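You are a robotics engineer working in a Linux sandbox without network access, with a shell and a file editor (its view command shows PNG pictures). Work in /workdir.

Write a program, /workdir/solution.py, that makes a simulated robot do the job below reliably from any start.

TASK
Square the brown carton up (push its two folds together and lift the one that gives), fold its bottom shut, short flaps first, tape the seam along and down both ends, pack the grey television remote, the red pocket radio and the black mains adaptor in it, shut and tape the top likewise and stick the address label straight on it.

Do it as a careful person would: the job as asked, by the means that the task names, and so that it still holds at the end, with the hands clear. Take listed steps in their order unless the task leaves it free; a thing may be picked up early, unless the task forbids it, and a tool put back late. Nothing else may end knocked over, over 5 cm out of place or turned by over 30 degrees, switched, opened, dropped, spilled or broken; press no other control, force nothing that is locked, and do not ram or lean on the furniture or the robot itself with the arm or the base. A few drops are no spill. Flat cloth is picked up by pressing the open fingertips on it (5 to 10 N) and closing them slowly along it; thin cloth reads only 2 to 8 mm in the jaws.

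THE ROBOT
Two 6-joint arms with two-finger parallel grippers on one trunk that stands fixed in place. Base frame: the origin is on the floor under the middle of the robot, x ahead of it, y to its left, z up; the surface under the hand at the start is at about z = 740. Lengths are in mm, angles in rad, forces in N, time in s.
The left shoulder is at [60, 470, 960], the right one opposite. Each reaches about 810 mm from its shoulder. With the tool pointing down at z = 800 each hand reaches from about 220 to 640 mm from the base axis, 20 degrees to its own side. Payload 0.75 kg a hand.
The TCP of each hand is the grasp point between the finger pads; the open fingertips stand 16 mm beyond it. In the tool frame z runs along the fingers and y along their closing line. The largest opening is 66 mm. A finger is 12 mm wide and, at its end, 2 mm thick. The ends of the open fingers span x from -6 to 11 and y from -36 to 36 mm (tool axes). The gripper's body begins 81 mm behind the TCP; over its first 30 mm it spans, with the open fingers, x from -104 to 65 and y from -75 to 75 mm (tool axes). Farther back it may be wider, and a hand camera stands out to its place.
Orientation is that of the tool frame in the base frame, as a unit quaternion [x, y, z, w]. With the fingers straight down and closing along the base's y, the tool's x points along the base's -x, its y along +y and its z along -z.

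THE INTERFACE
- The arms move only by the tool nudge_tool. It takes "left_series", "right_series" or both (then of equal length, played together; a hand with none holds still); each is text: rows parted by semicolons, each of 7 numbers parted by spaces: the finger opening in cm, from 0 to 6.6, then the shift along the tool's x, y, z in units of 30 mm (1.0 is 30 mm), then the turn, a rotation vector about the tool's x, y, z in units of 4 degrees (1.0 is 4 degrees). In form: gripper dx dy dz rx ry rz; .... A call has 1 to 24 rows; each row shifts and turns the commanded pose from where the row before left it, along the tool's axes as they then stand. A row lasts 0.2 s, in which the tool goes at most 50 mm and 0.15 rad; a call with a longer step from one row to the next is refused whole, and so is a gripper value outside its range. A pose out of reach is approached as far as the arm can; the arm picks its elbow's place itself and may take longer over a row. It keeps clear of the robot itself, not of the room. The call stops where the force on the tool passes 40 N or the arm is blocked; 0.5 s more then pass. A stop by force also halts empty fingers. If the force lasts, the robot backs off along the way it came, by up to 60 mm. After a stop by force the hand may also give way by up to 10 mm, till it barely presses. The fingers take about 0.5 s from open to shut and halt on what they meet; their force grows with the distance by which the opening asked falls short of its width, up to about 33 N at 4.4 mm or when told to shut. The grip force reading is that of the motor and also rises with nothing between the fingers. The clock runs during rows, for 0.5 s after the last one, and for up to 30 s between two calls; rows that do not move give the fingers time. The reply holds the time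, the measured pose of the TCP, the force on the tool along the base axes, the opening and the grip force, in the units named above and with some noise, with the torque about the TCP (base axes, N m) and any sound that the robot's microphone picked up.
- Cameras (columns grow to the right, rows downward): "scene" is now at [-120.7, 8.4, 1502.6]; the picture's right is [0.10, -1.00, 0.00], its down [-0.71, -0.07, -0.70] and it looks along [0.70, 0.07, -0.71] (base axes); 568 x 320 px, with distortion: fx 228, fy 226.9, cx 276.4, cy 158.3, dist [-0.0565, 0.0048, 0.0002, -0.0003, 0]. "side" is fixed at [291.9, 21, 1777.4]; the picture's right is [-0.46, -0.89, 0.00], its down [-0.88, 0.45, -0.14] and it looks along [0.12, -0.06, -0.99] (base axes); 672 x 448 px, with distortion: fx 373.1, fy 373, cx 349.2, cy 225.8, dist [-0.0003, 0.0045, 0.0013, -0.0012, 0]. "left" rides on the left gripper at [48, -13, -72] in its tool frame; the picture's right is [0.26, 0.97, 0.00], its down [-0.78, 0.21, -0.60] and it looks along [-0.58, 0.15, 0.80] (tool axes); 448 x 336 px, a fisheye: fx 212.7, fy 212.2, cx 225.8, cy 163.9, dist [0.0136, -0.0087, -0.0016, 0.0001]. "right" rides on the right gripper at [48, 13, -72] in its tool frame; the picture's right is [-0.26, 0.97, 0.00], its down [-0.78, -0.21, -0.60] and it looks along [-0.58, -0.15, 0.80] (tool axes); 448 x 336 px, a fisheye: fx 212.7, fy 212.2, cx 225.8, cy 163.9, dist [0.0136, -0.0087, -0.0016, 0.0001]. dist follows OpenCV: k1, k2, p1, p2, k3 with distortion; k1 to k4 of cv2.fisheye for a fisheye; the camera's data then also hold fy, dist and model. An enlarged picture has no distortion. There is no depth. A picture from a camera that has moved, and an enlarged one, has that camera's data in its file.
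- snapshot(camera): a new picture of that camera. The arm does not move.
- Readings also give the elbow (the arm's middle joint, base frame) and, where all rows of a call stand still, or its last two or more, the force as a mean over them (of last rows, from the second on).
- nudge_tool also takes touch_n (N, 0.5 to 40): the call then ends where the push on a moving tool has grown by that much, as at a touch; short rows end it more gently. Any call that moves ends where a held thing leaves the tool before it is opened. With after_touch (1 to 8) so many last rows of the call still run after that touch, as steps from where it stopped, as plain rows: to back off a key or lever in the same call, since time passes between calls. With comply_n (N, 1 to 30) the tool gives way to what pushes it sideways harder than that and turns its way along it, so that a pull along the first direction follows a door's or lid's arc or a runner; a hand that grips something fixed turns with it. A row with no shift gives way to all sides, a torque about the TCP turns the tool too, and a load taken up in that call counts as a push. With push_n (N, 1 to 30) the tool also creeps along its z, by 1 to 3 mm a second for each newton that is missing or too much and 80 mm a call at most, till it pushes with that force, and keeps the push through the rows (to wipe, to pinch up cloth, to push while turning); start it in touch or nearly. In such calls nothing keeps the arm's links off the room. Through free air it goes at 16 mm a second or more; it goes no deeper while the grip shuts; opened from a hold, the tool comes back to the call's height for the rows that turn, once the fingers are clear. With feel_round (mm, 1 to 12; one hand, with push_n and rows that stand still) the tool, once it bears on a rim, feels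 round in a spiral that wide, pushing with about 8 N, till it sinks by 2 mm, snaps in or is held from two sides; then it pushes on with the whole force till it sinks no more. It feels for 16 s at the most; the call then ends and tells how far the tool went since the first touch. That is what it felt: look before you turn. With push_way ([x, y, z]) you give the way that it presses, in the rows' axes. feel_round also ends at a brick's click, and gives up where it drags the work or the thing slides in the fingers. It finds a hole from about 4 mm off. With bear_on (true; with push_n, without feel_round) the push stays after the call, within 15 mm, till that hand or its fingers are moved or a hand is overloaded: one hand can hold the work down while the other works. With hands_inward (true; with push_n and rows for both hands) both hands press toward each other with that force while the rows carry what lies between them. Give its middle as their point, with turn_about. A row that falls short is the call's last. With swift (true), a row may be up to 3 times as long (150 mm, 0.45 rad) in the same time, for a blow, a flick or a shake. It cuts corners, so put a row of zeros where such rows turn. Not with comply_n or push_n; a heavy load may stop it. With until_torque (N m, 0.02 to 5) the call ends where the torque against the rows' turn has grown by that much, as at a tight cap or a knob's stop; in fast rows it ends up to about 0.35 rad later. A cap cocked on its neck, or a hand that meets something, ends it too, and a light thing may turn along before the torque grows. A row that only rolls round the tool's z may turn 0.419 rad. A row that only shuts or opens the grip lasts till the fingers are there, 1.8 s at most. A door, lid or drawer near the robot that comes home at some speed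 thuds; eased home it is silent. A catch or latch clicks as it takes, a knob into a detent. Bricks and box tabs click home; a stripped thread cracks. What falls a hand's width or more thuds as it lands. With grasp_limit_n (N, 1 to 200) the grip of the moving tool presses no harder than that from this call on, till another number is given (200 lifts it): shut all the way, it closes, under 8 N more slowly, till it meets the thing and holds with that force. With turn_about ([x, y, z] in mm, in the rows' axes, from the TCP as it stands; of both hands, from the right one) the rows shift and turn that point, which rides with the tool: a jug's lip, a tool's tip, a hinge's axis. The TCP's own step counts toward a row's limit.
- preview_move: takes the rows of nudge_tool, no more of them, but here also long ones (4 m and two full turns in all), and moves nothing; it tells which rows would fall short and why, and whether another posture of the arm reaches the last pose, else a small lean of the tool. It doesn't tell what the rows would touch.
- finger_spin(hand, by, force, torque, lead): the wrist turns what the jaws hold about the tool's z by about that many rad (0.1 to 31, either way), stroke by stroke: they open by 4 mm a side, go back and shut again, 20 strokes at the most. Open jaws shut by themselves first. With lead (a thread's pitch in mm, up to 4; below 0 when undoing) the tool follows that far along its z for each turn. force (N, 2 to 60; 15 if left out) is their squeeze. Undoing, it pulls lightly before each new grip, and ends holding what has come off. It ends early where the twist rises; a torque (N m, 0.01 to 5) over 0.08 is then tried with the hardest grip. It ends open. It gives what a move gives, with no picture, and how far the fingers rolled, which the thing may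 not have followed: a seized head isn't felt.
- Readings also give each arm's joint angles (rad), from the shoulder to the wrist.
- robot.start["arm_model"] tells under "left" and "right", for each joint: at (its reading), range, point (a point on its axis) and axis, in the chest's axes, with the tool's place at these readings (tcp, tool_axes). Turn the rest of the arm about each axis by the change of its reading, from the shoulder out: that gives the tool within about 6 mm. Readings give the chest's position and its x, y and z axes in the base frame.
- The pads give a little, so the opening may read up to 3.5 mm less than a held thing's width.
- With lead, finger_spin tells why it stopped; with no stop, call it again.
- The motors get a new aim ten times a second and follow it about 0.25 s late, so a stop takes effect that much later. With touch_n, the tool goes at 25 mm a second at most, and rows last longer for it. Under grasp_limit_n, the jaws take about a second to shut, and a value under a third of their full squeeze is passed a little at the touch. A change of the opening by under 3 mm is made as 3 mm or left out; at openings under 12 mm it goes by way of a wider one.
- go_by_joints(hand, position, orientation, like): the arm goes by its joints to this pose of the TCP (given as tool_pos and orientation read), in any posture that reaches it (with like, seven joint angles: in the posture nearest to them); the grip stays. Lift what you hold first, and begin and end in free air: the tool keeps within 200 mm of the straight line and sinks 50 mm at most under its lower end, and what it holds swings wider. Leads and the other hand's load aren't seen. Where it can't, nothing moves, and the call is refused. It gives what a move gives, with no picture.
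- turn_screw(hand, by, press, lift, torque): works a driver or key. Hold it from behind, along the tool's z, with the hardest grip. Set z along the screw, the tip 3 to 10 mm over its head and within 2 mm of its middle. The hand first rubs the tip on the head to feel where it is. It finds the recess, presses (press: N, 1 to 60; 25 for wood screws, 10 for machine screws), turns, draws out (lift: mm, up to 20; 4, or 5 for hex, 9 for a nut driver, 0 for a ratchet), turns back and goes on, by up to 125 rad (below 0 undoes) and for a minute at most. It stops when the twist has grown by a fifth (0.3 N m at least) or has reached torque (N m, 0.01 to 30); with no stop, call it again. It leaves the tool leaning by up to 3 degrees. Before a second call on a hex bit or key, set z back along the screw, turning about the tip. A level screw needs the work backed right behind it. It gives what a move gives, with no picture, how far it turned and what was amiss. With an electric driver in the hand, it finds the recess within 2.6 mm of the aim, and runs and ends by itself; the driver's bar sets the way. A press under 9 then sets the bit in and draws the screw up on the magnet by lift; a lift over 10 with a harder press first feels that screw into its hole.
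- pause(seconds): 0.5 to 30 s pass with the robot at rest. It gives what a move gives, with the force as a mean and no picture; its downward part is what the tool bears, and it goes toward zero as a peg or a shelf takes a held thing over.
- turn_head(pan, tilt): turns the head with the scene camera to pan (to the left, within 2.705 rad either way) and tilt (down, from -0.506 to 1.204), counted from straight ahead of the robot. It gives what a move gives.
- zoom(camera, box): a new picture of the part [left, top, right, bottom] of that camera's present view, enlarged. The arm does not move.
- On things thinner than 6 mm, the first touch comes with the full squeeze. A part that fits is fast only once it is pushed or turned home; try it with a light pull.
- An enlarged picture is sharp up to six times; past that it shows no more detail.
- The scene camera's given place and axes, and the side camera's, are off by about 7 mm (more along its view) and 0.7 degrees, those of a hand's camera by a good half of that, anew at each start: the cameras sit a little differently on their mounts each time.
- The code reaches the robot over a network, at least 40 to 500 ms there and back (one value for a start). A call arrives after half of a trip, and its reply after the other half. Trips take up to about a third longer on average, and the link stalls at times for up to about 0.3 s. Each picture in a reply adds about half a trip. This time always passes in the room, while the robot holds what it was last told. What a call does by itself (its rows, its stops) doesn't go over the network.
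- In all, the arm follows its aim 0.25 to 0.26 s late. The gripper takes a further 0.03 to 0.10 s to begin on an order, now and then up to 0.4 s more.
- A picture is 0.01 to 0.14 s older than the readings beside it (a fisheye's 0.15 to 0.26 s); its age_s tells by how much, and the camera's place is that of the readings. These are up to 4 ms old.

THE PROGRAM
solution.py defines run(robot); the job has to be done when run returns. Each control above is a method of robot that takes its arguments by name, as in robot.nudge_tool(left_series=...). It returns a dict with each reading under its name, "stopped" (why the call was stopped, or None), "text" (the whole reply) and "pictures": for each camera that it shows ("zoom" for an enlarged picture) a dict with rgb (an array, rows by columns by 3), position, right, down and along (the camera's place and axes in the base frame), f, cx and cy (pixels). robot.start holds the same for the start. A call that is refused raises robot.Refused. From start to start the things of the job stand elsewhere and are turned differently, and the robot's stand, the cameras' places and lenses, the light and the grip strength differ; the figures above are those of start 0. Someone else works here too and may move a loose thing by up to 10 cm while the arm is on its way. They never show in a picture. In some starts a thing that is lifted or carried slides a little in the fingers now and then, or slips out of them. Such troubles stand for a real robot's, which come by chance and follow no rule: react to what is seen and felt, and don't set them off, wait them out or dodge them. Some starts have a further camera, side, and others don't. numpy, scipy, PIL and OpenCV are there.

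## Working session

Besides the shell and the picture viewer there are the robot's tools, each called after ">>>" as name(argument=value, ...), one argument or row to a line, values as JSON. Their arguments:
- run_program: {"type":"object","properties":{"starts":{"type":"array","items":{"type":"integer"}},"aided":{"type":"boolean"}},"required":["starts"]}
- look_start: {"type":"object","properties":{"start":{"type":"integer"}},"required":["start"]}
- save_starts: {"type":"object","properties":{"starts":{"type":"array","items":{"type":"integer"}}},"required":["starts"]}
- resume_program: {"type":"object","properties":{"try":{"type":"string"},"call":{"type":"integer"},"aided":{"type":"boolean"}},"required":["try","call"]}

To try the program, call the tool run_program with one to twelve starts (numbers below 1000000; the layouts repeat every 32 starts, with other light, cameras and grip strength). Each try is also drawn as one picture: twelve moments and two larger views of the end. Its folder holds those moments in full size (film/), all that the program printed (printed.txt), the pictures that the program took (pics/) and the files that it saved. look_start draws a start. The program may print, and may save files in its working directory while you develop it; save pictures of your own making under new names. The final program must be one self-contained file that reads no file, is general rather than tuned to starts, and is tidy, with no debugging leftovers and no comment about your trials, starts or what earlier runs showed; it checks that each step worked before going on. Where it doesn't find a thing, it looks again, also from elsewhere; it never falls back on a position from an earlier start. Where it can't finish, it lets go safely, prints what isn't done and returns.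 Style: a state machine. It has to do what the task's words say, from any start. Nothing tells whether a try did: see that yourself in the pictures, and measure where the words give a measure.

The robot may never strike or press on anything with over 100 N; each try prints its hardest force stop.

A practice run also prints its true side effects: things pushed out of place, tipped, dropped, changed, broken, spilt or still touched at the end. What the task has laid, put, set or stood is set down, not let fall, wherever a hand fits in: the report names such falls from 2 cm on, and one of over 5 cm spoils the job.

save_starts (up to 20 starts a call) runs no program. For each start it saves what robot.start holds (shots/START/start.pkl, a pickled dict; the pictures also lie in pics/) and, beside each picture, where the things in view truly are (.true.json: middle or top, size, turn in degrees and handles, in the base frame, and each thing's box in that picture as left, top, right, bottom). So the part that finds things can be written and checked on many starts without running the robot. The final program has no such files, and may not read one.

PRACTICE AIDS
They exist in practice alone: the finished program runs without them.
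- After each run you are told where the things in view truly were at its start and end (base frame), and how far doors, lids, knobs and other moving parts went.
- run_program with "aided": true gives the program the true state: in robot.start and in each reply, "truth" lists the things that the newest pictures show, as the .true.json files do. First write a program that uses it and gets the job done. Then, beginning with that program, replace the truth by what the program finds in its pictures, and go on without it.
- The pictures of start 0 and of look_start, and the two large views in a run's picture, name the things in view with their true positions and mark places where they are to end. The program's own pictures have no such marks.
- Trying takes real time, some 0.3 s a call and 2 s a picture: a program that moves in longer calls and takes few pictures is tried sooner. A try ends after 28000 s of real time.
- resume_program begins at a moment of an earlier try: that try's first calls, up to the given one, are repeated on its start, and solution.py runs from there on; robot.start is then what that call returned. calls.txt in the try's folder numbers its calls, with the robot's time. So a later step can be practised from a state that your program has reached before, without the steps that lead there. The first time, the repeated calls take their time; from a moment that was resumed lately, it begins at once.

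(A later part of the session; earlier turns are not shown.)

```bash
cd /workdir && cat dev.py solution.py lg.sh sub.py dry.py; ls old
```

```text
"""Dev harness: loads src/*.py into one namespace, adds logging, truth and stage snapshots."""
import os,re,sys,glob,pickle,threading,time,traceback,types
_m=types.ModuleType('job'); sys.modules['job']=_m; NS=_m.__dict__
for f in sorted(glob.glob('/workdir/src/*.py')): exec(compile(open(f).read(),f,'exec'),NS)
globals().update({k:v for k,v in NS.items() if not k.startswith('__')})
import util
def f0(v): return '['+' '.join('%.0f'%x for x in np.ravel(v))+']'
def f1(v): return '['+' '.join('%.1f'%x for x in np.ravel(v))+']'
def f2(v): return '['+' '.join('%.2f'%x for x in np.ravel(v))+']'
def watchdog(limit):
    def kill(): time.sleep(limit); print('WATCHDOG',flush=True); os._exit(3)
    threading.Thread(target=kill,daemon=True).start()
class Spy:
    """Wraps the robot: counts calls, keeps the truth, logs."""
    def __init__(s,robot,limit):
        watchdog(limit); s.r=robot; s.start=robot.start; s.Refused=robot.Refused; s.n=0; s.out=open('log.txt','w'); s.truth={}; s.t=robot.start.get('time_s',0)
        s.no=int(re.search(r'start(\d+)',os.getcwd()).group(1)); s.take(robot.start); s.cams={}; s.job=None; s.watch={}; s.last=''
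    def log(s,*a): print(*a,file=s.out,flush=True)
    def take(s,r):
        s.t=r.get('time_s',s.t)
        for t in r.get('truth') or []: s.truth[t['name'].replace('brown carton ','')]=dict(t,t=s.t)
        return r
    def __getattr__(s,name):
        def f(**k):
            s.n+=1; r=s.take(getattr(s.r,name)(**k))
            e=[l for l in r['text'].split('\n') if l.startswith('heard')]
            if r.get('stopped'): e.append('STOP '+str(r['stopped'])[:90])
            if e: s.log('     #%d '%s.n+' / '.join(e)[:200])
            return r
        return f
    def rep(s,tag,hands=('left','right'),box=True):
        a=s.job.arms; t='#%d %s'%(s.n,tag)
        for h in hands:
            p,R=a.pose(h); c,C=a.target(h); tip=p+16*R[:,2]
            if s.job.state=='tape' and h=='right': tip=s.job.box.local(s.job.roller())-[0,0,3.5]
            g=s.truth.get('red tape gun')
            if s.job.state in('take_gun','tape','return_gun') and h=='right' and g and g['t']==s.t and a.width(h)<35:
                G=R@GUN_TO_TOOL.T; c0=np.array(g['centre'],float); d=G.T@(np.array(g['handles'][0])-c0); an=wrap(azimuth(d)-azimuth([-93,-17]))
                N=c0+G@rot(Z,an)@[140,-51,1]; t+=' gun%s a%.0f'%(f0(G.T@(N-s.job.roller())),an)
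            t+=' |%s%s e%s F%s w%.0f'%(h[0].upper(),f0(tip),f0(p-c),f0(a.reply[h+'_ft_force']),a.width(h))
        b=s.box() if box else ''
        s.log(t+(b if b!=s.last else '')); s.last=b
    def dump(s):
        cams={k:dict(v,rgb=np.zeros(v['rgb'].shape[:2]+(0,))) for k,v in s.cams.items()}
        j=s.job; d=dict(arms={k:v for k,v in j.arms.__dict__.items() if k!='robot'},job={k:v for k,v in j.__dict__.items() if k not in('arms','eyes')},
            eyes={k:v for k,v in j.eyes.__dict__.items() if k not in('arms','S')},n=s.n,truth=s.truth,cams=cams)
        d['arms']['reply']={k:v for k,v in j.arms.reply.items() if k!='pictures'}
        pickle.dump(d,open('/workdir/state/%s_%d.pkl'%(os.path.basename(os.getcwd()),s.n),'wb'))
    def box(s):
        T=s.truth; t=' ||'; new=lambda n:n in T and T[n]['t']==s.t
        if new('inside'): t+=' in%s y%.0f'%(f0(T['inside']['top']),wrap(T['inside']['yaw'],180))
        elif new('brown carton'): c=T['brown carton']; t+=' C%s y%.0f'%(f0(c['centre']),c['yaw'])
        if new('brown carton') and T['brown carton']['tilt']!=90: t+=' t%s'%T['brown carton']['tilt']
        for n in ('left wall','right wall','back wall'):
            if new(n): t+=' sq%.0f'%(T[n]['now'] if n[0]!='b' else 180-T[n]['now']); break
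        for n in sorted(T):
            if 'flap' in n and 'brown' not in n and new(n) and abs(T[n]['now'])>1.5 and abs(T[n]['now']-90)>1.5: t+=' %s%.0f'%(''.join(w[0] for w in n.split()[:2]),T[n]['now'])
        return t
    def look(s,P,size,cam='side'):
        try:
            if cam not in s.cams: s.cams[cam]=s.snapshot(camera=cam)['pictures'][cam]
        except s.Refused: return s.look(P,size,'scene')
        p=s.cams[cam]; uv=util.project(p,P)[0]; hw=size/2*p['f']/((np.asarray(P)-p['position'])@p['along'])
        H,W=p['rgb'].shape[:2]; hw=min(hw,W/2); hh=hw*H/W
        u=np.clip(uv[0],hw,W-hw); v=np.clip(uv[1],hh,H-hh)
        s.zoom(camera=cam,box=[max(0,int(u-hw)),max(0,int(v-hh)),min(W,int(u+hw)),min(H,int(v+hh))])
_play=Arms.play
def play(self,paths,*a,**k):
    r=_play(self,paths,*a,**k); S=self.robot
    fr=[f for f in traceback.extract_stack() if f.filename.endswith('job.py')]
    fr=[f for f in fr if f.name not in('creep','roll','bear')] or fr
    tag='%s:%d'%(fr[-1].name,fr[-1].lineno) if fr else '?'
    S.rep(tag,list(paths))
    w=S.watch.get(S.job.state)
    if w: S.look(self.tip(list(paths)[-1]) if len(w)>2 else S.job.site.at(up=100),*w[:2])
    return r
Arms.play=play
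NAMES={'remote':'grey television remote','radio':'red pocket radio','adaptor':'black mains adaptor'}
class TrueEyes:
    def __init__(s,arms): s.arms=arms; s.S=arms.robot
    def see(s): s.arms.call('snapshot',camera='scene'); return s.S.truth
    def calibrate(s):
        x=np.load('/workdir/cal/%d.npy'%s.S.no); A=s.arms; A.offset={'left':x[:6],'right':x[12:18]}
        for h in HANDS: A.halted(h)
        A.call('turn_head',pan=-0.25,tilt=0.85)
    def feeder(s): t=s.see()['address label']; return Place(np.array(t['centre'])+[26,0,0],t['yaw']+90)
    def label(s): t=s.see()['address label']; return Place(t['centre'],t['yaw']+90)
    def flat(s): c=s.see()['inside']; y=c['yaw']+90; return Place(at_height(np.array(c['top'])+40*heading(y),TABLE),y)
    tube=flat
    def box(s,rim): c=s.see()['inside']; return Place(at_height(c['top'],rim),wrap(c['yaw'],180))
    def gun(s): t=s.see()['red tape gun']; return Place(np.array(t['centre'])+rot(Z,t['yaw'])@[140,-51,1],t['yaw'])
    def item(s,name): t=s.see()[NAMES[name]]; return Place(at_height(t['centre'],TABLE),wrap(t['yaw']+90,180))
def drive(robot,limit=1200,resume=None,until=(),watch={},true=True,state=None,end=None):
    S=Spy(robot,limit); S.watch=watch
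    if true: NS['Eyes']=TrueEyes
    j=S.job=Job(S)
    if resume:
        d=pickle.load(open('/workdir/state/%03d_start%d_%d.pkl'%(resume[0],S.no,resume[1]),'rb'))
        j.arms.__dict__.update(d['arms']); j.__dict__.update(d['job']); j.eyes.__dict__.update(d['eyes']); S.n=d['n']; S.truth=d['truth']; S.cams=d['cams']; S.t=j.arms.reply['time_s']
    if state: j.state=state
    try:
        for _ in range(60):
            S.dump(); S.log('== %s call %d t %.0f'%(j.state,S.n,S.t))
            if j.state=='done' or j.state in until: break
            j.state=getattr(j,j.state)()
            if j.site is not None: S.look(j.site.at(up=80),600)
        if end: end(S,j)
    except Exception: S.log(''.join(l for l in traceback.format_exc().split('\n') if 'e_job' in l or not l.startswith(' '))[-500:])
    return S,j
import sys; sys.path.insert(0,'/workdir')
from dev import *
def test(S,j):
    A=j.arms; j.box=Place([0,0,TABLE-3.5],0)
    def gun(x,y,up,tilt,lean=18): return holding_gun(np.array([x,y,TABLE+up]),rot(X,tilt)@gun_axes(-X,lean))
    for y,tilt in ((-370,0),(-440,-4),(-510,-8)):
        A.go('right',gun(540,y,45,tilt)); A.creep({'right':[gun(540,y,30,tilt)]}); A.settle('right')
        A.go('right',gun(540,y,10,tilt),steady=True,speed=40); z=j.roller()[2]-TABLE; S.log('contact',z)
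        for k,d in enumerate((5,10,15,22)):
            A.go('right',gun(540-50*k-5,y,z-d,tilt),gun(540-50*k-50,y,z-d,tilt),steady=True,speed=50)
        for lean in (35,45,55):
            A.go('right',gun(340,y,z-15,tilt,lean),steady=True,spin=25)
            if A.heard('snap'): break
        A.go('right',gun(340,y,120,tilt))
    A.go('right',gun(340,-620,200,0)); S.look((440,-440,740),420,'scene')
def run(robot):
    drive(robot,400,(30,93),until=('tape',),end=test)
#!/bin/bash
# usage: lg.sh start from to   (call numbers)
d=$(ls -d /workdir/runs/${RUN:-*}_start$1 | sort -V | tail -1)
awk -v a=${2:-0} -v b=${3:-99999} '{n=$0; if(match(n,/#[0-9]+/)){k=substr(n,RSTART+1,RLENGTH-1)+0}} k>=a&&k<=b' $d/log.txt | sed -E 's/ w(66|50|60|40)//g; s/^ +#[0-9]+ /   /; s/stopped in row [0-9]+ //; s/ e\[-?[012] -?[012] -?[012]\]//g' | cut -c1-${W:-190}
def sub(f,a,b,n=1):
    f={'j':'src/e_job.py','a':'src/a_base.py','b':'src/b_things.py','c':'src/c_vision.py','d':'src/d_eyes.py'}.get(f,f)
    s=open(f).read(); assert a in s,a; open(f,'w').write(s.replace(a,b) if n==0 else s.replace(a,b,n))
"""Kinematic dry run of the job with ideal arms, for each layout."""
from dev import *
import json
Arms.play=sys.modules['dev']._play
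class R:
    class Refused(Exception): pass
    def __init__(s,n):
        s.start=pickle.load(open('shots/%d/start.pkl'%n,'rb')); s.t=0
class DryArms(Arms):
    def play(s,paths,grips=None,**k):
        for h,p in paths.items(): s.aim[h]=p[-1]; s.sent[h]=p[-1]
        s.opening.update(grips or {}); s.robot.t+=.2*max(map(len,paths.values()))+.9; return True
    def read(s,h): return s.aim[h] if h in s.aim else PARK[h]
    def call(s,*a,**k): return {}
    def width(s,h): return s.w
class DryEyes:
    def __init__(s,arms): s.arms=arms; s.moved=set()
    def calibrate(s): pass
    def feeder(s): return Place(s.T.get('label feeder',{'centre':[s.T['inside']['top'][0]+250,-100,777]})['centre'],0)
    def flat(s): c=s.T['inside']; y=c['yaw']+90; return Place(at_height(np.array(c['top'])+40*heading(y),TABLE),y)
    def tube(s): f=s.flat(); return Place(f.at(0,-30),f.yaw)
    def box(s,rim): return Place(at_height(s.job.site.origin,rim),s.job.site.yaw)
    def gun(s): t=s.T.get('red tape gun',{'centre':[455,-510,769],'yaw':10}); return Place(np.array(t['centre'])+rot(Z,t['yaw'])@[140,-51,1],t['yaw'])
    def item(s,name): t=s.T[NAMES[name]]; return Place(at_height(t['centre'],TABLE),wrap(t['yaw']+90,180))
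NS['Arms']=DryArms; NS['Eyes']=DryEyes
for n in map(int,sys.argv[1:]):
    r=R(n); j=Job(r); j.eyes.job=j; j.eyes.T={}
    for f in glob.glob('shots/%d/pics/*.true.json'%n):
        d=json.load(open(f))
        for t in (d if isinstance(d,list) else d['things']): j.eyes.T[t['name'].replace('brown carton ','')]=t
    out=[]
    for st,up in [('survey',0),('square',0),('stand',0),('fold_short',0),('fold_long',0),('take_gun',0),('tape',0),('return_gun',0),('turn_over',0),('spread',1),('fold_short',1),('fold_long',1),('take_gun',1),('tape',1),('return_gun',1)]:
        j.upright=bool(up)
        try: getattr(j,st)()
        except Trouble as e:
            out.append('%s%d:%d %s'%(st,up,[f.lineno for f in traceback.extract_tb(sys.exc_info()[2]) if 'job' in f.filename][-1],e)); j.arms.aim=dict(PARK)
    print(n,int(r.t),out)
a_base_v1.py
ba.py
ba2.py
ba3.py
design.py
dev_v1.py
exp1.py
exp2.py
exp3.py
exp4.py
exp5.py
exp6.py
exp7.py
fitlag.py
fitlag2.py
fr.py
k1.py
k2.py
k3.py
k4.py
k5.py
kp.py
truecam.py
```

```bash
cd /workdir && grep -n "def " old/dev_v1.py; sed -n '/def tape3/,/^def [a-z]*[^3](/p' old/dev_v1.py | head -90; ls runs; cat summary.txt | head -30; cat shots/13/pics/*scene.true.json | head -c 5000
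```

```text
7:def f0(v): return '['+' '.join('%.0f'%x for x in np.ravel(v))+']'
8:def f1(v): return '['+' '.join('%.1f'%x for x in np.ravel(v))+']'
9:def f2(v): return '['+' '.join('%.2f'%x for x in np.ravel(v))+']'
10:def watchdog(limit):
11:    def kill(): time.sleep(limit); print('WATCHDOG',flush=True); os._exit(3)
15:    def __init__(s,robot,limit):
18:    def log(s,*a): print(*a,file=s.out,flush=True)
19:    def take(s,r):
23:    def __getattr__(s,name):
24:        def f(**k):
31:    def rep(s,tag,hands=('left','right'),box=True):
37:    def dump(s):
42:    def box(s):
52:    def look(s,P,size,cam='side'):
59:def series(self,hand,path):
61:def call(self,control,**k):
003_start1
004_start0
005_start13
006_start13
007_start0
007_start1
007_start13
008_start1
008_start13
009_start22
009_start29
010_start13
010_start22
010_start26
010_start29
010_start4
011_start0
011_start19
011_start7
012_start0
012_start13
012_start29
013_start0
013_start13
013_start22
014_start0
014_start13
014_start22
015_start13
015_start22
016_start13
017_start13
018_start13
019_start13
020_start13
021_start13
022_start13
023_start13
024_start13
025_start13
026_start13
027_start13
028_start0
028_start13
028_start22
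029_start13
029_start22
029_start29
030_start13
031_start13
0 ['scene', 'right', 'left', 'side'] [0.098, 0.792] [0.1, 0.1, 960.1] [317.0, 158.6, 1061.6] [377.5, -179.6, 995.9]
     brown carton [375.0, -80.0, 742.0] [220.0, 91.0, 4.0] -90.0 [740.0, 743.0] 
     grey television remote [340.0, 175.0, 750.0] [44.0, 150.0, 20.0] -90.0 [740.0, 760.0] 
     brown carton inside [335.0, -80.0, 818.0] [208.0, 138.0] -90.0 None 
     red pocket radio [320.0, 92.0, 754.0] [56.0, 105.0, 28.0] -90.0 [740.0, 768.0] 
     black mains adaptor [495.0, 130.0, 755.0] [46.0, 76.0, 30.0] -90.0 [740.0, 770.0] 
     address label [579.0, -50.0, 815.0] [76.0, 114.0, 0.0] -90.0 [814.0, 816.0] 
     label feeder [605.0, -50.0, 777.0] [120.0, 118.0, 75.0] -90.0 [740.0, 815.0] 
     red tape gun [405.0, -460.0, 769.0] [307.0, 125.0, 58.0] 10.0 [740.0, 798.0] [[316.0, -493.0, 769.0]]
1 ['scene', 'right', 'left', 'side'] [-0.075, 0.714] [-0.1, 0.1, 960.0] [338.3, 105.4, 987.9] [365.3, -203.3, 1050.1]
     brown carton [477.0, -202.0, 742.0] [220.0, 91.0, 4.0] -92.0 [740.0, 743.0] 
     grey television remote [407.0, 142.0, 750.0] [44.0, 150.0, 20.0] 93.0 [740.0, 760.0] 
     brown carton inside [437.0, -201.0, 818.0] [208.0, 138.0] -92.0 None 
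     red pocket radio [424.0, 43.0, 754.0] [56.0, 105.0, 28.0] -76.0 [740.0, 768.0] 
     black mains adaptor [537.0, 67.0, 755.0] [46.0, 76.0, 30.0] -88.0 [740.0, 770.0] 
     address label [653.0, -79.0, 815.0] [76.0, 114.0, 0.0] -97.0 [814.0, 816.0] 
     white spinner cap [595.0, -264.0, 1378.0] [24.0, 24.0, 21.0] -90.0 [1368.0, 1389.0] 
2 ['scene', 'right', 'left', 'side'] [-0.394, 0.986] [-0.1, -0.0, 960.0] [323.3, 144.2, 1065.9] [311.8, -168.0, 1047.2]
     brown carton [422.0, -144.0, 742.0] [220.0, 91.0, 4.0] -103.0 [740.0, 743.0] 
     grey television remote [343.0, 180.0, 750.0] [44.0, 150.0, 20.0] -81.0 [740.0, 760.0] 
     brown carton inside [383.0, -135.0, 818.0] [208.0, 138.0] -103.0 None 
     red pocket radio [372.0, 88.0, 754.0] [56.0, 105.0, 28.0] 79.0 [740.0, 768.0] 
     black mains adaptor [520.0, 129.0, 755.0] [46.0, 76.0, 30.0] -57.0 [740.0, 770.0] 
     address label [604.0, -33.0, 815.0] [76.0, 114.0, 0.0] -86.0 [814.0, 816.0] 
     label feeder [630.0, -31.0, 777.0] [120.0, 118.0, 75.0] -86.0 [740.0, 815.0] 
3 ['scene', 'right', 'left', 'side'] [0.271, 0.812] [0.1, -0.2, 959.9] [278.0, 82.9, 1052.2] [374.8, -186.2, 1022.2]
     brown carton [473.0, -105.0, 742.0] [220.0, 91.0, 4.0] -103.0 [740.0, 743.0] 
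     grey television remote [417.0, 143.0, 750.0] [44.0, 150.0, 20.0] -85.0 [740.0, 760.0] 
     brown carton inside [435.0, -96.0, 818.0] [208.0, 138.0] -103.0 None 
     red pocket radio [316.0, 44.0, 754.0] [56.0, 105.0, 28.0] -55.0 [740.0, 768.0] 
{"time_s": 0.0, "things": [{"name": "brown carton", "centre": [383.0, -131.0, 742.0], "size": [220.0, 91.0, 4.0], "yaw": -88.0, "tilt": 0, "foot_top_z": [740.0, 743.0]}, {"name": "grey television remote", "centre": [367.0, 111.0, 750.0], "size": [44.0, 150.0, 20.0], "yaw": -88.0, "tilt": 0, "foot_top_z": [740.0, 760.0], "box": [246, 205, 260, 241]}, {"name": "brown carton inside", "top": [343.0, -132.0, 818.0], "size": [208.0, 138.0], "yaw": -88.0}, {"name": "red pocket radio", "centre": [323.0, 44.0, 754.0], "size": [56.0, 105.0, 28.0], "yaw": 89.0, "tilt": 0, "foot_top_z": [740.0, 768.0], "box": [261, 218, 277, 247]}, {"name": "black mains adaptor", "centre": [545.0, 80.0, 755.0], "size": [46.0, 76.0, 30.0], "yaw": -90.0, "tilt": 0, "foot_top_z": [740.0, 770.0], "box": [258, 178, 270, 195]}, {"name": "address label", "centre": [629.0, -100.0, 815.0], "size": [76.0, 114.0, 0.0], "yaw": -90.0, "tilt": 0, "foot_top_z": [814.0, 816.0], "box": [296, 156, 315, 173]}, {"name": "brown carton back wall", "centre": [388.0, -280.0, 751.0], "moves": "turns", "axis": [-1.0, -0.03, 0.0], "pivot": [391.0, -390.0, 749.0], "now": 178.0, "shut_open": [90.0, 0.0], "box": [324, 209, 386, 230]}, {"name": "brown carton back bottom flap", "centre": [304.0, -283.0, 751.0], "handles": [[275.0, -320.0, 751.0]], "moves": "turns", "axis": [0.03, -1.0, 0.0], "pivot": [342.0, -282.0, 751.0], "now": 0.0, "shut_open": [90.0, 0.0], "box": [328, 229, 392, 249]}, {"name": "brown carton front bottom flap", "centre": [299.0, -133.0, 742.0], "handles": [[268.0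, -99.0, 742.0]], "moves": "turns", "axis": [-0.03, 1.0, 0.0], "pivot": [337.0, -132.0, 742.0], "now": 0.0, "shut_open": [90.0, 0.0], "box": [288, 230, 350, 251]}, {"name": "brown carton left wall", "centre": [381.0, -96.0, 748.0], "moves": "turns", "axis": [-1.0, -0.03, 0.0], "pivot": [384.0, -170.0, 749.0], "now": 2.0, "shut_open": [90.0, 0.0], "box": [287, 210, 328, 230]}, {"name": "brown carton back top flap", "centre": [471.0, -278.0, 751.0], "handles": [[501.0, -277.0, 751.0]], "moves": "turns", "axis": [-0.03, 1.0, 0.0], "pivot": [433.0, -279.0, 751.0], "now": 0.0, "shut_open": [90.0, 0.0], "box": [322, 194, 377, 209]}, {"name": "brown carton right bottom flap", "centre": [309.0, -318.0, 744.0], "handles": [[278.0, -295.0, 744.0]], "moves": "turns", "axis": [-0.03, 1.0, -0.03], "pivot": [347.0, -317.0, 744.0], "now": -0.0, "shut_open": [90.0, 0.0]}, {"name": "brown carton left bottom flap", "centre": [302.0, -98.0, 748.0], "handles": [[273.0, -123.0, 749.0]], "moves": "turns", "axis": [0.03, -1.0, 0.03], "pivot": [340.0, -97.0, 748.0], "now": 0.0, "shut_open": [90.0, 0.0], "box": [288, 229, 330, 249]}, {"name": "brown carton front top flap", "centre": [466.0, -128.0, 742.0], "handles": [[496.0, -127.0, 742.0]], "moves": "turns", "axis": [0.03, -1.0, 0.0], "pivot": [428.0, -129.0, 742.0], "now": 0.0, "shut_open": [90.0, 0.0]}, {"name": "brown carton left top flap", "centre": [461.0, -93.0, 748.0], "handles": [[491.0, -92.0, 748.0]], "moves": "turns", "axis": [-0.03, 1.0, -0.03], "pivot": [423.0, -94.0, 748.0], "now": 0.0, "shut_open": [90.0, 0.0], "box": [287, 195, 323, 211]}, {"name": "label feeder", "centre": [655.0, -100.0, 777.0], "size": [120.0, 118.0, 75.0], "yaw": -90.0, "tilt": 0, "foot_top_z": [740.0, 815.0], "box": [290, 152, 318, 179]}]}
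```

```bash
cd /workdir && ls old/*; grep -l "tape3" old/* runs/027*/* 2>/dev/null; ls runs/027_start13 runs/030_start13; RUN=027 ./lg.sh 13 | tail -70
```

```text
old/a_base_v1.py
old/ba.py
old/ba2.py
old/ba3.py
old/design.py
old/dev_v1.py
old/exp1.py
old/exp2.py
old/exp3.py
old/exp4.py
old/exp5.py
old/exp6.py
old/exp7.py
old/fitlag.py
old/fitlag2.py
old/fr.py
old/k1.py
old/k2.py
old/k3.py
old/k4.py
old/k5.py
old/kp.py
old/truecam.py
old/exp7.py
runs/027_start13:
calls.txt
film
film.png
log.txt
pics
printed.txt
solution.py

runs/030_start13:
calls.txt
film
film.png
log.txt
pics
printed.txt
solution.py
#144 begin n[68 -0 10] |L[396 -112 917] e[1 -1 14] F[4 -5 0] w20 |R[168 -161 1073] e[0 -3 4] F[11 4 0] w20 || in[353 -176 901] y2 t90 sq91 bb90 fb90 lb90 rb90
#145 pin n[68 -0 9] |L[398 -120 911] e[3 -9 52] F[0 -4 17] w20 |R[168 -160 1072] e[-0 -2 4] F[10 5 -0] w20 || in[354 -184 901] y2 t90 sq91 bb90 fb90 ft-6 lb90 rb90
   heard: rip
#146 end n[104 -0 9] |R[122 -160 1064] e[0 -2 3] F[10 9 -2] w20 || in[354 -184 901] y2 t90 sq91 bb90 fb90 ft-6 lb90 rb90
#147 out n[122 -0 0] |R[96 -161 1047] e[-1 -2 3] F[4 2 1] w20 || in[354 -184 901] y2 t90 sq91 bb90 fb90 ft-6 lb90 rb90
#148 drop n[121 -2 -12] |R[90 -160 1028] F[2 -0 7] w20 || in[354 -184 901] y2 t90 sq91 bb90 fb90 ft-6 lb90 rb90
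   heard: rip
#149 in n[117 1 -18] |R[96 -160 1024] e[-5 -2 -1] F[-8 -1 5] w20 || in[356 -185 901] y3 t90 sq91 bb90 fb90 ft-6 lb90 rb90
#150 down n[117 2 -32] |R[96 -159 1010] e[-5 -0 1] F[-4 1 7] w20 || in[356 -185 901] y3 t90 sq91 bb90 fb90 ft-5 lb90 rb90
#151 down n[117 3 -53] |R[97 -159 991] e[-4 0 1] F[-2 3 8] w20 || in[356 -185 901] y3 t90 sq91 bb90 fb90 ft-5 lb90 rb90
#152 x n[117 3 -53] |L[398 -121 912] e[3 -10 53] F[-1 0 14] w20 |R[97 -159 991] e[-4 0 1] F[-2 3 8] w20 || in[356 -185 901] y3 t90 sq91 bb90 fb90 ft-5 lb90 rb90
#153 tilt n[117 -5 -62] |R[121 -160 1001] e[-4 -2 -10] F[-1 0 -20] w20 || in[356 -185 901] y3 t90 sq91 bb90 fb90 ft-5 lb90 rb90
   heard: snap
#154 tilt n[120 -6 -63] |R[143 -161 1016] e[-5 -4 -11] F[-4 1 -16] w20 || in[356 -185 901] y3 t90 sq91 bb90 fb90 ft-5 lb90 rb90
#156 away n[153 -1 -56] |R[107 -158 1022] e[-1 0 -5] F[10 10 -11] w20 || in[356 -185 901] y3 t90 sq91 bb90 fb90 ft-5 lb90 rb90
#158 rise n[154 -3 46] |R[106 -159 1124] e[-1 -0 -12] F[4 2 -13] w20 || in[356 -185 901] y3 t90 sq91 bb90 fb90 ft-5 lb90 rb90
#161 clear n[152 -2 52] |R[107 -159 1129] e[-1 -0 -8] F[3 4 -7] w20 || in[355 -174 901] y4 t90 sq91 bb90 fb90 lb90 rb90
```

```bash
cd /workdir && RUN=030 ./lg.sh 13 | tail -60; cat runs/030_start13/printed.txt | tail -5
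```

```text
== take_gun call 85 t 159
#87 take_gun:180 |R[404 -533 839] e[-1 3 1] F[-14 2 2] || in[360 -158 901] y-8 sq92 ft3
#88 take_gun:181 |R[403 -532 779] e[-2 4 1] F[4 -1 4]
#89 take_gun:182 |R[406 -540 751] e[1 -4 2] F[-15 3 10]
#90 take_gun:183 gun[9 -3 -0] a-3 |R[407 -542 749] e[2 -6 1] F[-11 2 6] w22
#91 take_gun:184 gun[6 -1 -12] a-1 |R[466 -417 953] e[-0 4 -1] F[10 -3 -5] w22
#92 take_gun:185 gun[4 -0 -12] a-1 |R[468 -423 1167] e[2 -2 -7] F[-2 -1 -12] w22
== tape call 93 t 174
#95 tape:215 gun[7 -5 -13] a-1 |R[143 -0 -49] e[-3 3 -10] F[5 1 1] w22
#97 tape:216 gun[7 -4 -13] a-1 |R[136 1 -59] e[2 1 -6] F[21 4 -12] w22
#99 tape:217 gun[6 -4 -13] a-1 |R[134 -1 -54] F[11 4 -12] w22 || in[360 -157 901] y-8 sq92 ft3
#101 tape:218 gun[8 1 -13] a1 |R[129 -3 -53] e[6 -6 3] F[22 4 -12] w22
#103 tape:219 gun[8 3 -14] a1 |R[127 -3 7] e[3 -5 2] F[2 -2 -12] w22
#105 tape:220 gun[8 2 -13] a1 |R[111 -2 19] F[22 6 -9] w22
#107 tape:221 gun[7 -1 -13] a-0 |R[104 -0 18] e[2 -3 12] F[7 2 5] w22
#109 tape:222 gun[8 -3 -12] a-0 |R[41 0 17] e[1 -4 12] F[16 4 -4] w22
   heard: rip
#111 tape:224 |L[289 -155 952] e[-1 -0 -7] F[-1 0 -8] || in[360 -158 901] y-8 sq92 ft2
#113 tape:225 |L[392 -103 924] F[0 -2 6] w20
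#115 tape:226 |L[394 -105 917] e[1 -1 4] F[3 -3 6] w20 || in[360 -159 901] y-8 sq92 ft2
#117 tape:227 |L[394 -104 915] F[3 -7 18] w20 || in[360 -158 901] y-8 sq92 ft2
   heard: snap
#120 tape:228 gun[5 -2 -8] a0 |R[-105 4 16] e[2 0 10] F[9 10 -9] w22
   heard: rip
#122 tape:231 gun[5 -3 -8] a-0 |R[-124 4 7] e[-0 1 7] F[2 2 4] w22 || in[360 -158 901] y-8 sq92 bb53 ft3
#124 tape:234 gun[5 -5 -8] a-1 |R[-126 -1 -14] F[1 2 6] w22 || in[360 -157 901] y-8 sq92 bb53 ft3
   heard: rip
#126 tape:235 gun[4 -12 -8] a-2 |R[-120 -2 -20] e[-4 -2 -2] F[-11 -8 3] w22
   heard: rip
#128 tape:236 gun[3 -16 -7] a-4 |R[-118 -2 -65] F[-7 -3 6] w22
#130 tape:239 gun[4 -17 -8] a-4 |R[-117 -0 -61] F[-7 -3 -17] w22
#132 tape:239 gun[4 -15 -7] a-3 |R[-125 2 -60] e[-8 1 2] F[-11 -1 -13] w22
#134 tape:239 gun[4 -15 -6] a-3 |R[-130 5 -57] e[-10 2 5] F[-13 -0 -9] w22
#136 tape:239 gun[4 -16 -6] a-4 |R[-134 4 -53] e[-11 0 9] F[-15 1 -6] w22 || in[361 -156 901] y-8 sq92 bb53 ft4
#138 tape:242 gun[6 -14 -6] a-3 |R[-153 -2 -62] F[6 6 -11] w22 || in[361 -156 901] y-8 sq92 bb50 ft3
#140 tape:243 gun[6 -16 -7] a-4 |R[-152 -2 42] e[-1 1 -8] F[1 -0 -15] w22
#142 tape:244 |L[395 -103 981] e[2 2 -6] F[-1 1 -8] w20 || in[361 -159 901] y-8 sq92 bb50 fb53 lb88 rb88
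#144 tape:245 |L[326 405 1058] e[-3 4 3] F[13 -4 5]
== return_gun call 146 t 227
   heard: snap
#147 return_gun:252 gun[5 -8 -14] a-3 |R[465 -420 1168] e[-0 1 -4] F[-14 6 -4] w22 || in[450 -250 901] y42 sq90 bb50 fb53 lb88 rb87
#148 return_gun:253 gun[5 -7 -13] a-3 |R[466 -421 966] e[-0 1 -3] F[-11 5 3] w22
#149 return_gun:254 gun[4 -8 -13] a-3 |R[465 -421 953] F[-12 6 4] w22
   STOP (right hand): the force on the tool passed its limit at 48 N (the readin
#150 return_gun:255 gun[7 10 -21] a1 |R[411 -364 909] F[-18 -0 -5] w22 || in[384 -243 901] y56 sq90 bb50 fb53 lb87 rb87
#151 return_gun:256 |R[413 -364 912] e[2 1 3] F[-6 0 -6] || in[370 -236 901] y51 sq90 bb50 fb53 lb87 rb87
#152 return_gun:257 |R[413 -364 1008] e[2 -0 9] F[-2 1 -6]
#153 return_gun:258 |R[326 -538 1061] e[-3 0 6] F[11 -2 7]
== turn_over call 154 t 244
```

```bash
cd /workdir && sed -n '1,200p' old/exp7.py | cut -c1-260; ls runs/027_start13/pics runs/030_start13/pics | head -60; ls pics | head
```

```text
from exp6 import *
GRIP=np.array([-188,34,-10.]); M=np.diag([-1.,1,-1])
def tool(N,G): return N+G@GRIP,G@M
def gunG(t,lam):
    u=-Z*cosd(lam)+t*sind(lam); v=-t*cosd(lam)-Z*sind(lam); return np.stack([u,v,np.cross(u,v)],1)
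def nose(A): p,R=A.pose('right'); return p-R@M@GRIP
def gunlog(S,A):
    t=S.truth['red tape gun']; p,R=A.pose('right')
    return (' gun c%s h%s'%(f0(R.T@(np.array(t['centre'])-p)),f0(R.T@(np.array(t['handles'][0])-p))) if t['t']==S.t else '')+''.join(' '+k+':'+str(v)[:150] for k,v in S.truth.items() if 'tape' in k and k!='red tape gun')
def take(S,A,j):
    S.look((450,-500,770),400,'scene'); t=S.truth['red tape gun']; G=rot(Z,t['yaw']); N=np.array(t['centre'])+G@[140,-51,1]
    P,R=tool(N,G); j.gun=(N,t['yaw'])
    A.fly({'right':(P+90*Z,R)},{'right':66}); A.shift('right',-60*Z); A.creep({'right':[(P,R)]}); A.settle('right'); S.rep('at',['right'])
    A.grip('right',0,4); S.rep('grip'+gunlog(S,A),['right']); goals=[]
    for k in np.linspace(0,1,13)[1:]:
        Gk=rot(Z,t['yaw']+(-95-t['yaw'])*k)@rot(Y,90*k); Nk=N+(np.array([430,-440,0])-N*[1,1,0])*k
        Nk[2]=740+30*cosd(90*k)+12*sind(90*k)+8*min(1,4*k); goals.append(tool(Nk,Gk))
    A.go('right',*goals); S.rep('pivot'+gunlog(S,A),['right']); A.shift('right',220*Z); S.rep('up'+gunlog(S,A),['right'])
def tape(S,A,j,top=911,wall=50):
    B,u,v=boxframe(S); T=at_height(B,top); t=-u; L=113.5
    def mv(s,z,lam,tag,look=0,creep=False,**k):
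        g=tool(T+s*t+z*Z,gunG(t,lam))
        if creep: A.creep({'right':[g]},**k)
        else: A.go('right',g,**k)
        n=nose(A)-T; S.rep('%s n%s'%(tag,f0([n@t,n@v,n[2]]))+gunlog(S,A))
        if look: S.look(nose(A),look)
    k=dict(speed=50,hold_bias=True)
    mv(-L-40,70,15,'over'); mv(-L-30,-wall,15,'beside',creep=True); mv(-L-16,-wall,15,'near',creep=True);  mv(-L-16,-wall,15,'near',creep=True)
    mv(-L-4,-wall,15,'touch',**k); mv(-L-4,-20,15,'up',**k); mv(-L-4,0,15,'up2',**k); mv(-L+6,8,15,'corner',**k)
    mv(-L+25,3,15,'top',**k); mv(-40,0,10,'along',**k); S.look(T,400,'scene')
    p,R=A.target('left'); A.go('left',(p+30*Z,R),by_tip(T+52*v+30*Z,R)); A.creep({'left':[by_tip(T+52*v-4*Z,R)]}); S.rep('repin')
    mv(10,0,0,'mid',**k); mv(50,0,-20,'along2',**k); mv(L-5,0,-50,'end',**k); S.look(T,400,'scene'); mv(L+4,-5,-57,'corner2',**k); mv(L+4,-25,-57,'down',**k); mv(L+4,-wall-5,-57,'down2',300,**k)
    mv(L+4,-wall-5,-40,'tilt',**k); mv(L+8,-wall-5,-25,'tilt2',300,**k); mv(L+40,-wall-5,-35,'away',300,**k); mv(L+50,60,-35,'rise',500,speed=80)
    A.shift('right',-200*Y); A.shift('left',60*Z); A.park('left'); S.rep('clear'); S.look(T,400,'scene'); S.look(T,400)
def tape2(S,A,j,top=911,wall=50):
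    B,u,v=boxframe(S); T=at_height(B,top); t=-u; L=113.5
    def rel(): n=nose(A)-T; return np.array([n@t,n@v,n[2]])
    def rep(tag): S.rep('%s n%s'%(tag,f0(rel()))+gunlog(S,A))
    def push(way,force,ds=0,dz=0,lam=None,speed=50,text=False):
        p,R=A.target('right'); G=R@M; N=p-G@GRIP
        g=tool(N+ds*t+dz*Z,G if lam is None else gunG(t,lam))
        path=straight('right',A.aim['right'],[g],speed,25); path+=path[-1:]*max(0,4-len(path))
        A.play({'right':path},hold_bias=True,push_n=force,push_way=[float(x) for x in R.T@way],bear_on=True)
        if text: S.log([l for l in A.reply['text'].split('\n') if not l.startswith(('left','right','chest','head','time'))])
    push(-Z,12,text=True); rep('pushed'); S.look(T-80*t,250,'scene')
    p,R=A.target('left'); A.go('left',(p+70*Z,R)); rep('leftup'); S.look(T-60*t,300,'scene')
    A.go('left',by_tip(T+52*v+20*t+50*Z,R)); A.creep({'left':[by_tip(T+52*v+20*t-5*Z,R)]}); rep('repin')
    push(-Z,12,50,lam=-5,text=True); rep('mid'); push(-Z,12,50,lam=-25); rep('along'); push(-Z,12,L-rel()[0]-8,lam=-50); rep('end'); S.look(T,350,'scene')
    push(unit(-Z-t),10,10,-8,lam=-57); rep('corner'); push(-t,6,0,-15); rep('corner2'); push(-t,6,0,-wall-rel()[2]); rep('down'); S.look(nose(A),300)
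    push(-t,6,lam=-40); rep('tilt'); push(-t,6,lam=-25); rep('tilt2'); S.look(nose(A),300)
    A.shift('right',40*t,speed=50); rep('away'); A.shift('right',110*Z); rep('rise'); A.shift('left',90*Z); A.park('left'); rep('clear'); S.look(T,400,'scene'); S.look(T,400)
def tape3(S,A,j,top=911,wall=52,p=8):
    B,u,v=boxframe(S); T=at_height(B,top); t=-u; L=113.5
    def rel(): n=nose(A)-T; return np.array([n@t,n@v,n[2]])
    def rep(tag,h=['right']): S.rep('%s n%s'%(tag,f0(rel()))+gunlog(S,A),h)
    def to(tag,*pts,loop=True,speed=50):
        g=[tool(T+s*t+z*Z,gunG(t,lam)) for s,z,lam in pts]
        A.creep({'right':g},speed=speed,spin=25) if loop else A.go('right',*g,speed=speed,spin=25,hold_bias=True)
        rep(tag)
    e=12-p; ez=e-4
    A.go('right',tool(T-(L+40)*t+70*Z,gunG(t,18))); to('beside',(-L-35,-wall-10,18)); to('near',(-L-22,-wall,18)); to('near',(-L-17,-wall,18))
    to('touch',(-L-e,-wall,18)); to('up',(-L-e,-30,18)); to('up2',(-L-e,-8,18)); to('corner',(-L-e,ez-2,18),(-L+8,ez,18)); to('top',(-L+25,ez,18)); to('top2',(-L+50,ez,18))
    to('along',(-40,ez,12),loop=False)
    q,R=A.target('left'); A.go('left',(q+70*Z,R)); rep('leftup',HANDS)
    A.go('left',by_tip(T+62*v-40*t+50*Z,R),grip=20); A.creep({'left':[by_tip(T+62*v-40*t+4*Z,R)]}); A.creep({'left':[by_tip(T+62*v-40*t-8*Z,R)]}); rep('repin',HANDS)
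    to('mid',(10,ez,-10),loop=False); to('along',(50,ez,-30),loop=False); to('along',(80,ez,-45)); to('end',(L-8,ez,-55)); S.look(T,350,'scene')
    to('corner',(L+e,ez-4,-60)); to('corner2',(L+e,-20,-60)); to('down',(L+e,-wall,-60)); S.look(nose(A),300)
    for lam in (-45,-35,-25): to('tilt',(L+e+max(0,25*sind(lam+90)-11*cosd(lam+90)-12),-wall,lam))
    S.look(nose(A),300)
    A.shift('right',40*t,speed=50); rep('away'); A.shift('right',110*Z); rep('rise'); A.shift('left',90*Z); A.park('left'); rep('clear'); S.look(T,400,'scene'); S.look(T,400)
def tape4(S,A,j,top=911,wall=55,p=8):
    B,u,v=boxframe(S); T=at_height(B,top); t=-u; L=113.5
    def rel(): n=nose(A)-T; return np.array([n@t,n@v,n[2]])
    def rep(tag,h=['right']): S.rep('%s n%s'%(tag,f0(rel()))+gunlog(S,A),h)
    def to(tag,*pts,loop=True,speed=50):
        g=[tool(T+s*t+z*Z,gunG(t,lam)) for s,z,lam in pts]
        A.creep({'right':g},speed=speed,spin=25) if loop else A.go('right',*g,speed=speed,spin=25,hold_bias=True)
        rep(tag)
    to('end',(L-5,3,-50),loop=False)
    for extra in (10,18,26):
        to('out',(L+extra,-2,-52),loop=False)
        if rel()[2]<1: break
    s=rel()[0]
    to('drop',(s-2,-15,-52)); to('in',(L+5,-22,-52)); to('down',(L+5,-40,-52)); to('down',(L+5,-wall,-52),loop=False); S.look(nose(A),300); S.log(f2(A.joints('right')))
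    for lam in (-42,-32,-22,-12):
        to('tilt',(L+5+max(0,25*sind(lam+90)-11*cosd(lam+90)-12),-wall,lam),loop=False)
        if 'snap' in A.reply['text']: break
    S.look(nose(A),300)
    A.shift('right',40*t,speed=50); rep('away'); S.look(nose(A),300); A.shift('right',110*Z); rep('rise'); A.shift('left',140*Z); A.park('left'); rep('clear'); S.look(T,400)
def tape5(S,A,j,top=911,wall=50):
    B,u,v=boxframe(S); T=at_height(B,top); t=-u; L=113.5
    def rel(): n=nose(A)-T; return np.array([n@t,n@v,n[2]])
    def rep(tag,h=['right']): S.rep('%s n%s'%(tag,f0(rel())),h)
    def to(tag,*pts,loop=True,speed=50):
        g=[tool(T+s*t+z*Z,gunG(t,lam)) for s,z,lam in pts]
        A.creep({'right':g},speed=speed,spin=25) if loop else A.go('right',*g,speed=speed,spin=25,hold_bias=True)
        rep(tag)
    rep('begin',HANDS); A.shift('left',-45*Z,hold_bias=True); rep('pin',HANDS)
    to('end',(L-5,3,-50),loop=False)
    for extra in (8,16,24):
        to('out',(L+extra,-3,-55),loop=False)
        if rel()[2]<1: break
    s=rel()[0]
    to('drop',(s-2,-10,-58)); to('in',(L-4,-14,-58)); to('down',(L-4,-30,-58),loop=False); to('down',(L-4,-wall,-58),loop=False); S.look(nose(A),300); rep('x',HANDS)
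    for lam in (-48,-40,-33,-26):
        to('tilt',(L-4+max(0,25*sind(lam+90)-11*cosd(lam+90)-12),-wall,lam),loop=False)
        if 'snap' in A.reply['text']: break
    S.look(nose(A),300)
    A.shift('right',40*t,speed=50); rep('away'); S.look(nose(A),300); A.shift('right',110*Z); rep('rise'); A.shift('left',140*Z); A.park('left'); rep('clear'); S.look(T,400)
runs/027_start13/pics:
190_zoom.json
190_zoom.png
194_zoom.json
194_zoom.png
196_zoom.json
196_zoom.png
202_zoom.json
202_zoom.png

runs/030_start13/pics:
109_zoom.json
109_zoom.png
110_scene.json
110_scene.png
118_zoom.json
118_zoom.png
119_scene.json
119_scene.png
121_zoom.json
121_zoom.png
123_zoom.json
123_zoom.png
125_zoom.json
125_zoom.png
127_zoom.json
127_zoom.png
130_zoom.json
130_zoom.png
132_zoom.json
132_zoom.png
134_zoom.json
134_zoom.png
136_zoom.json
136_zoom.png
138_zoom.json
138_zoom.png
140_zoom.json
140_zoom.png
143_zoom.json
143_zoom.png
145_zoom.json
145_zoom.png
149_zoom.json
149_zoom.png
151_zoom.json
151_zoom.png
153_zoom.json
153_zoom.png
155_zoom.json
155_zoom.png
157_zoom.json
157_zoom.png
159_zoom.json
159_zoom.png
161_zoom.json
161_zoom.png
164_zoom.json
164_zoom.png
166_zoom.json
```

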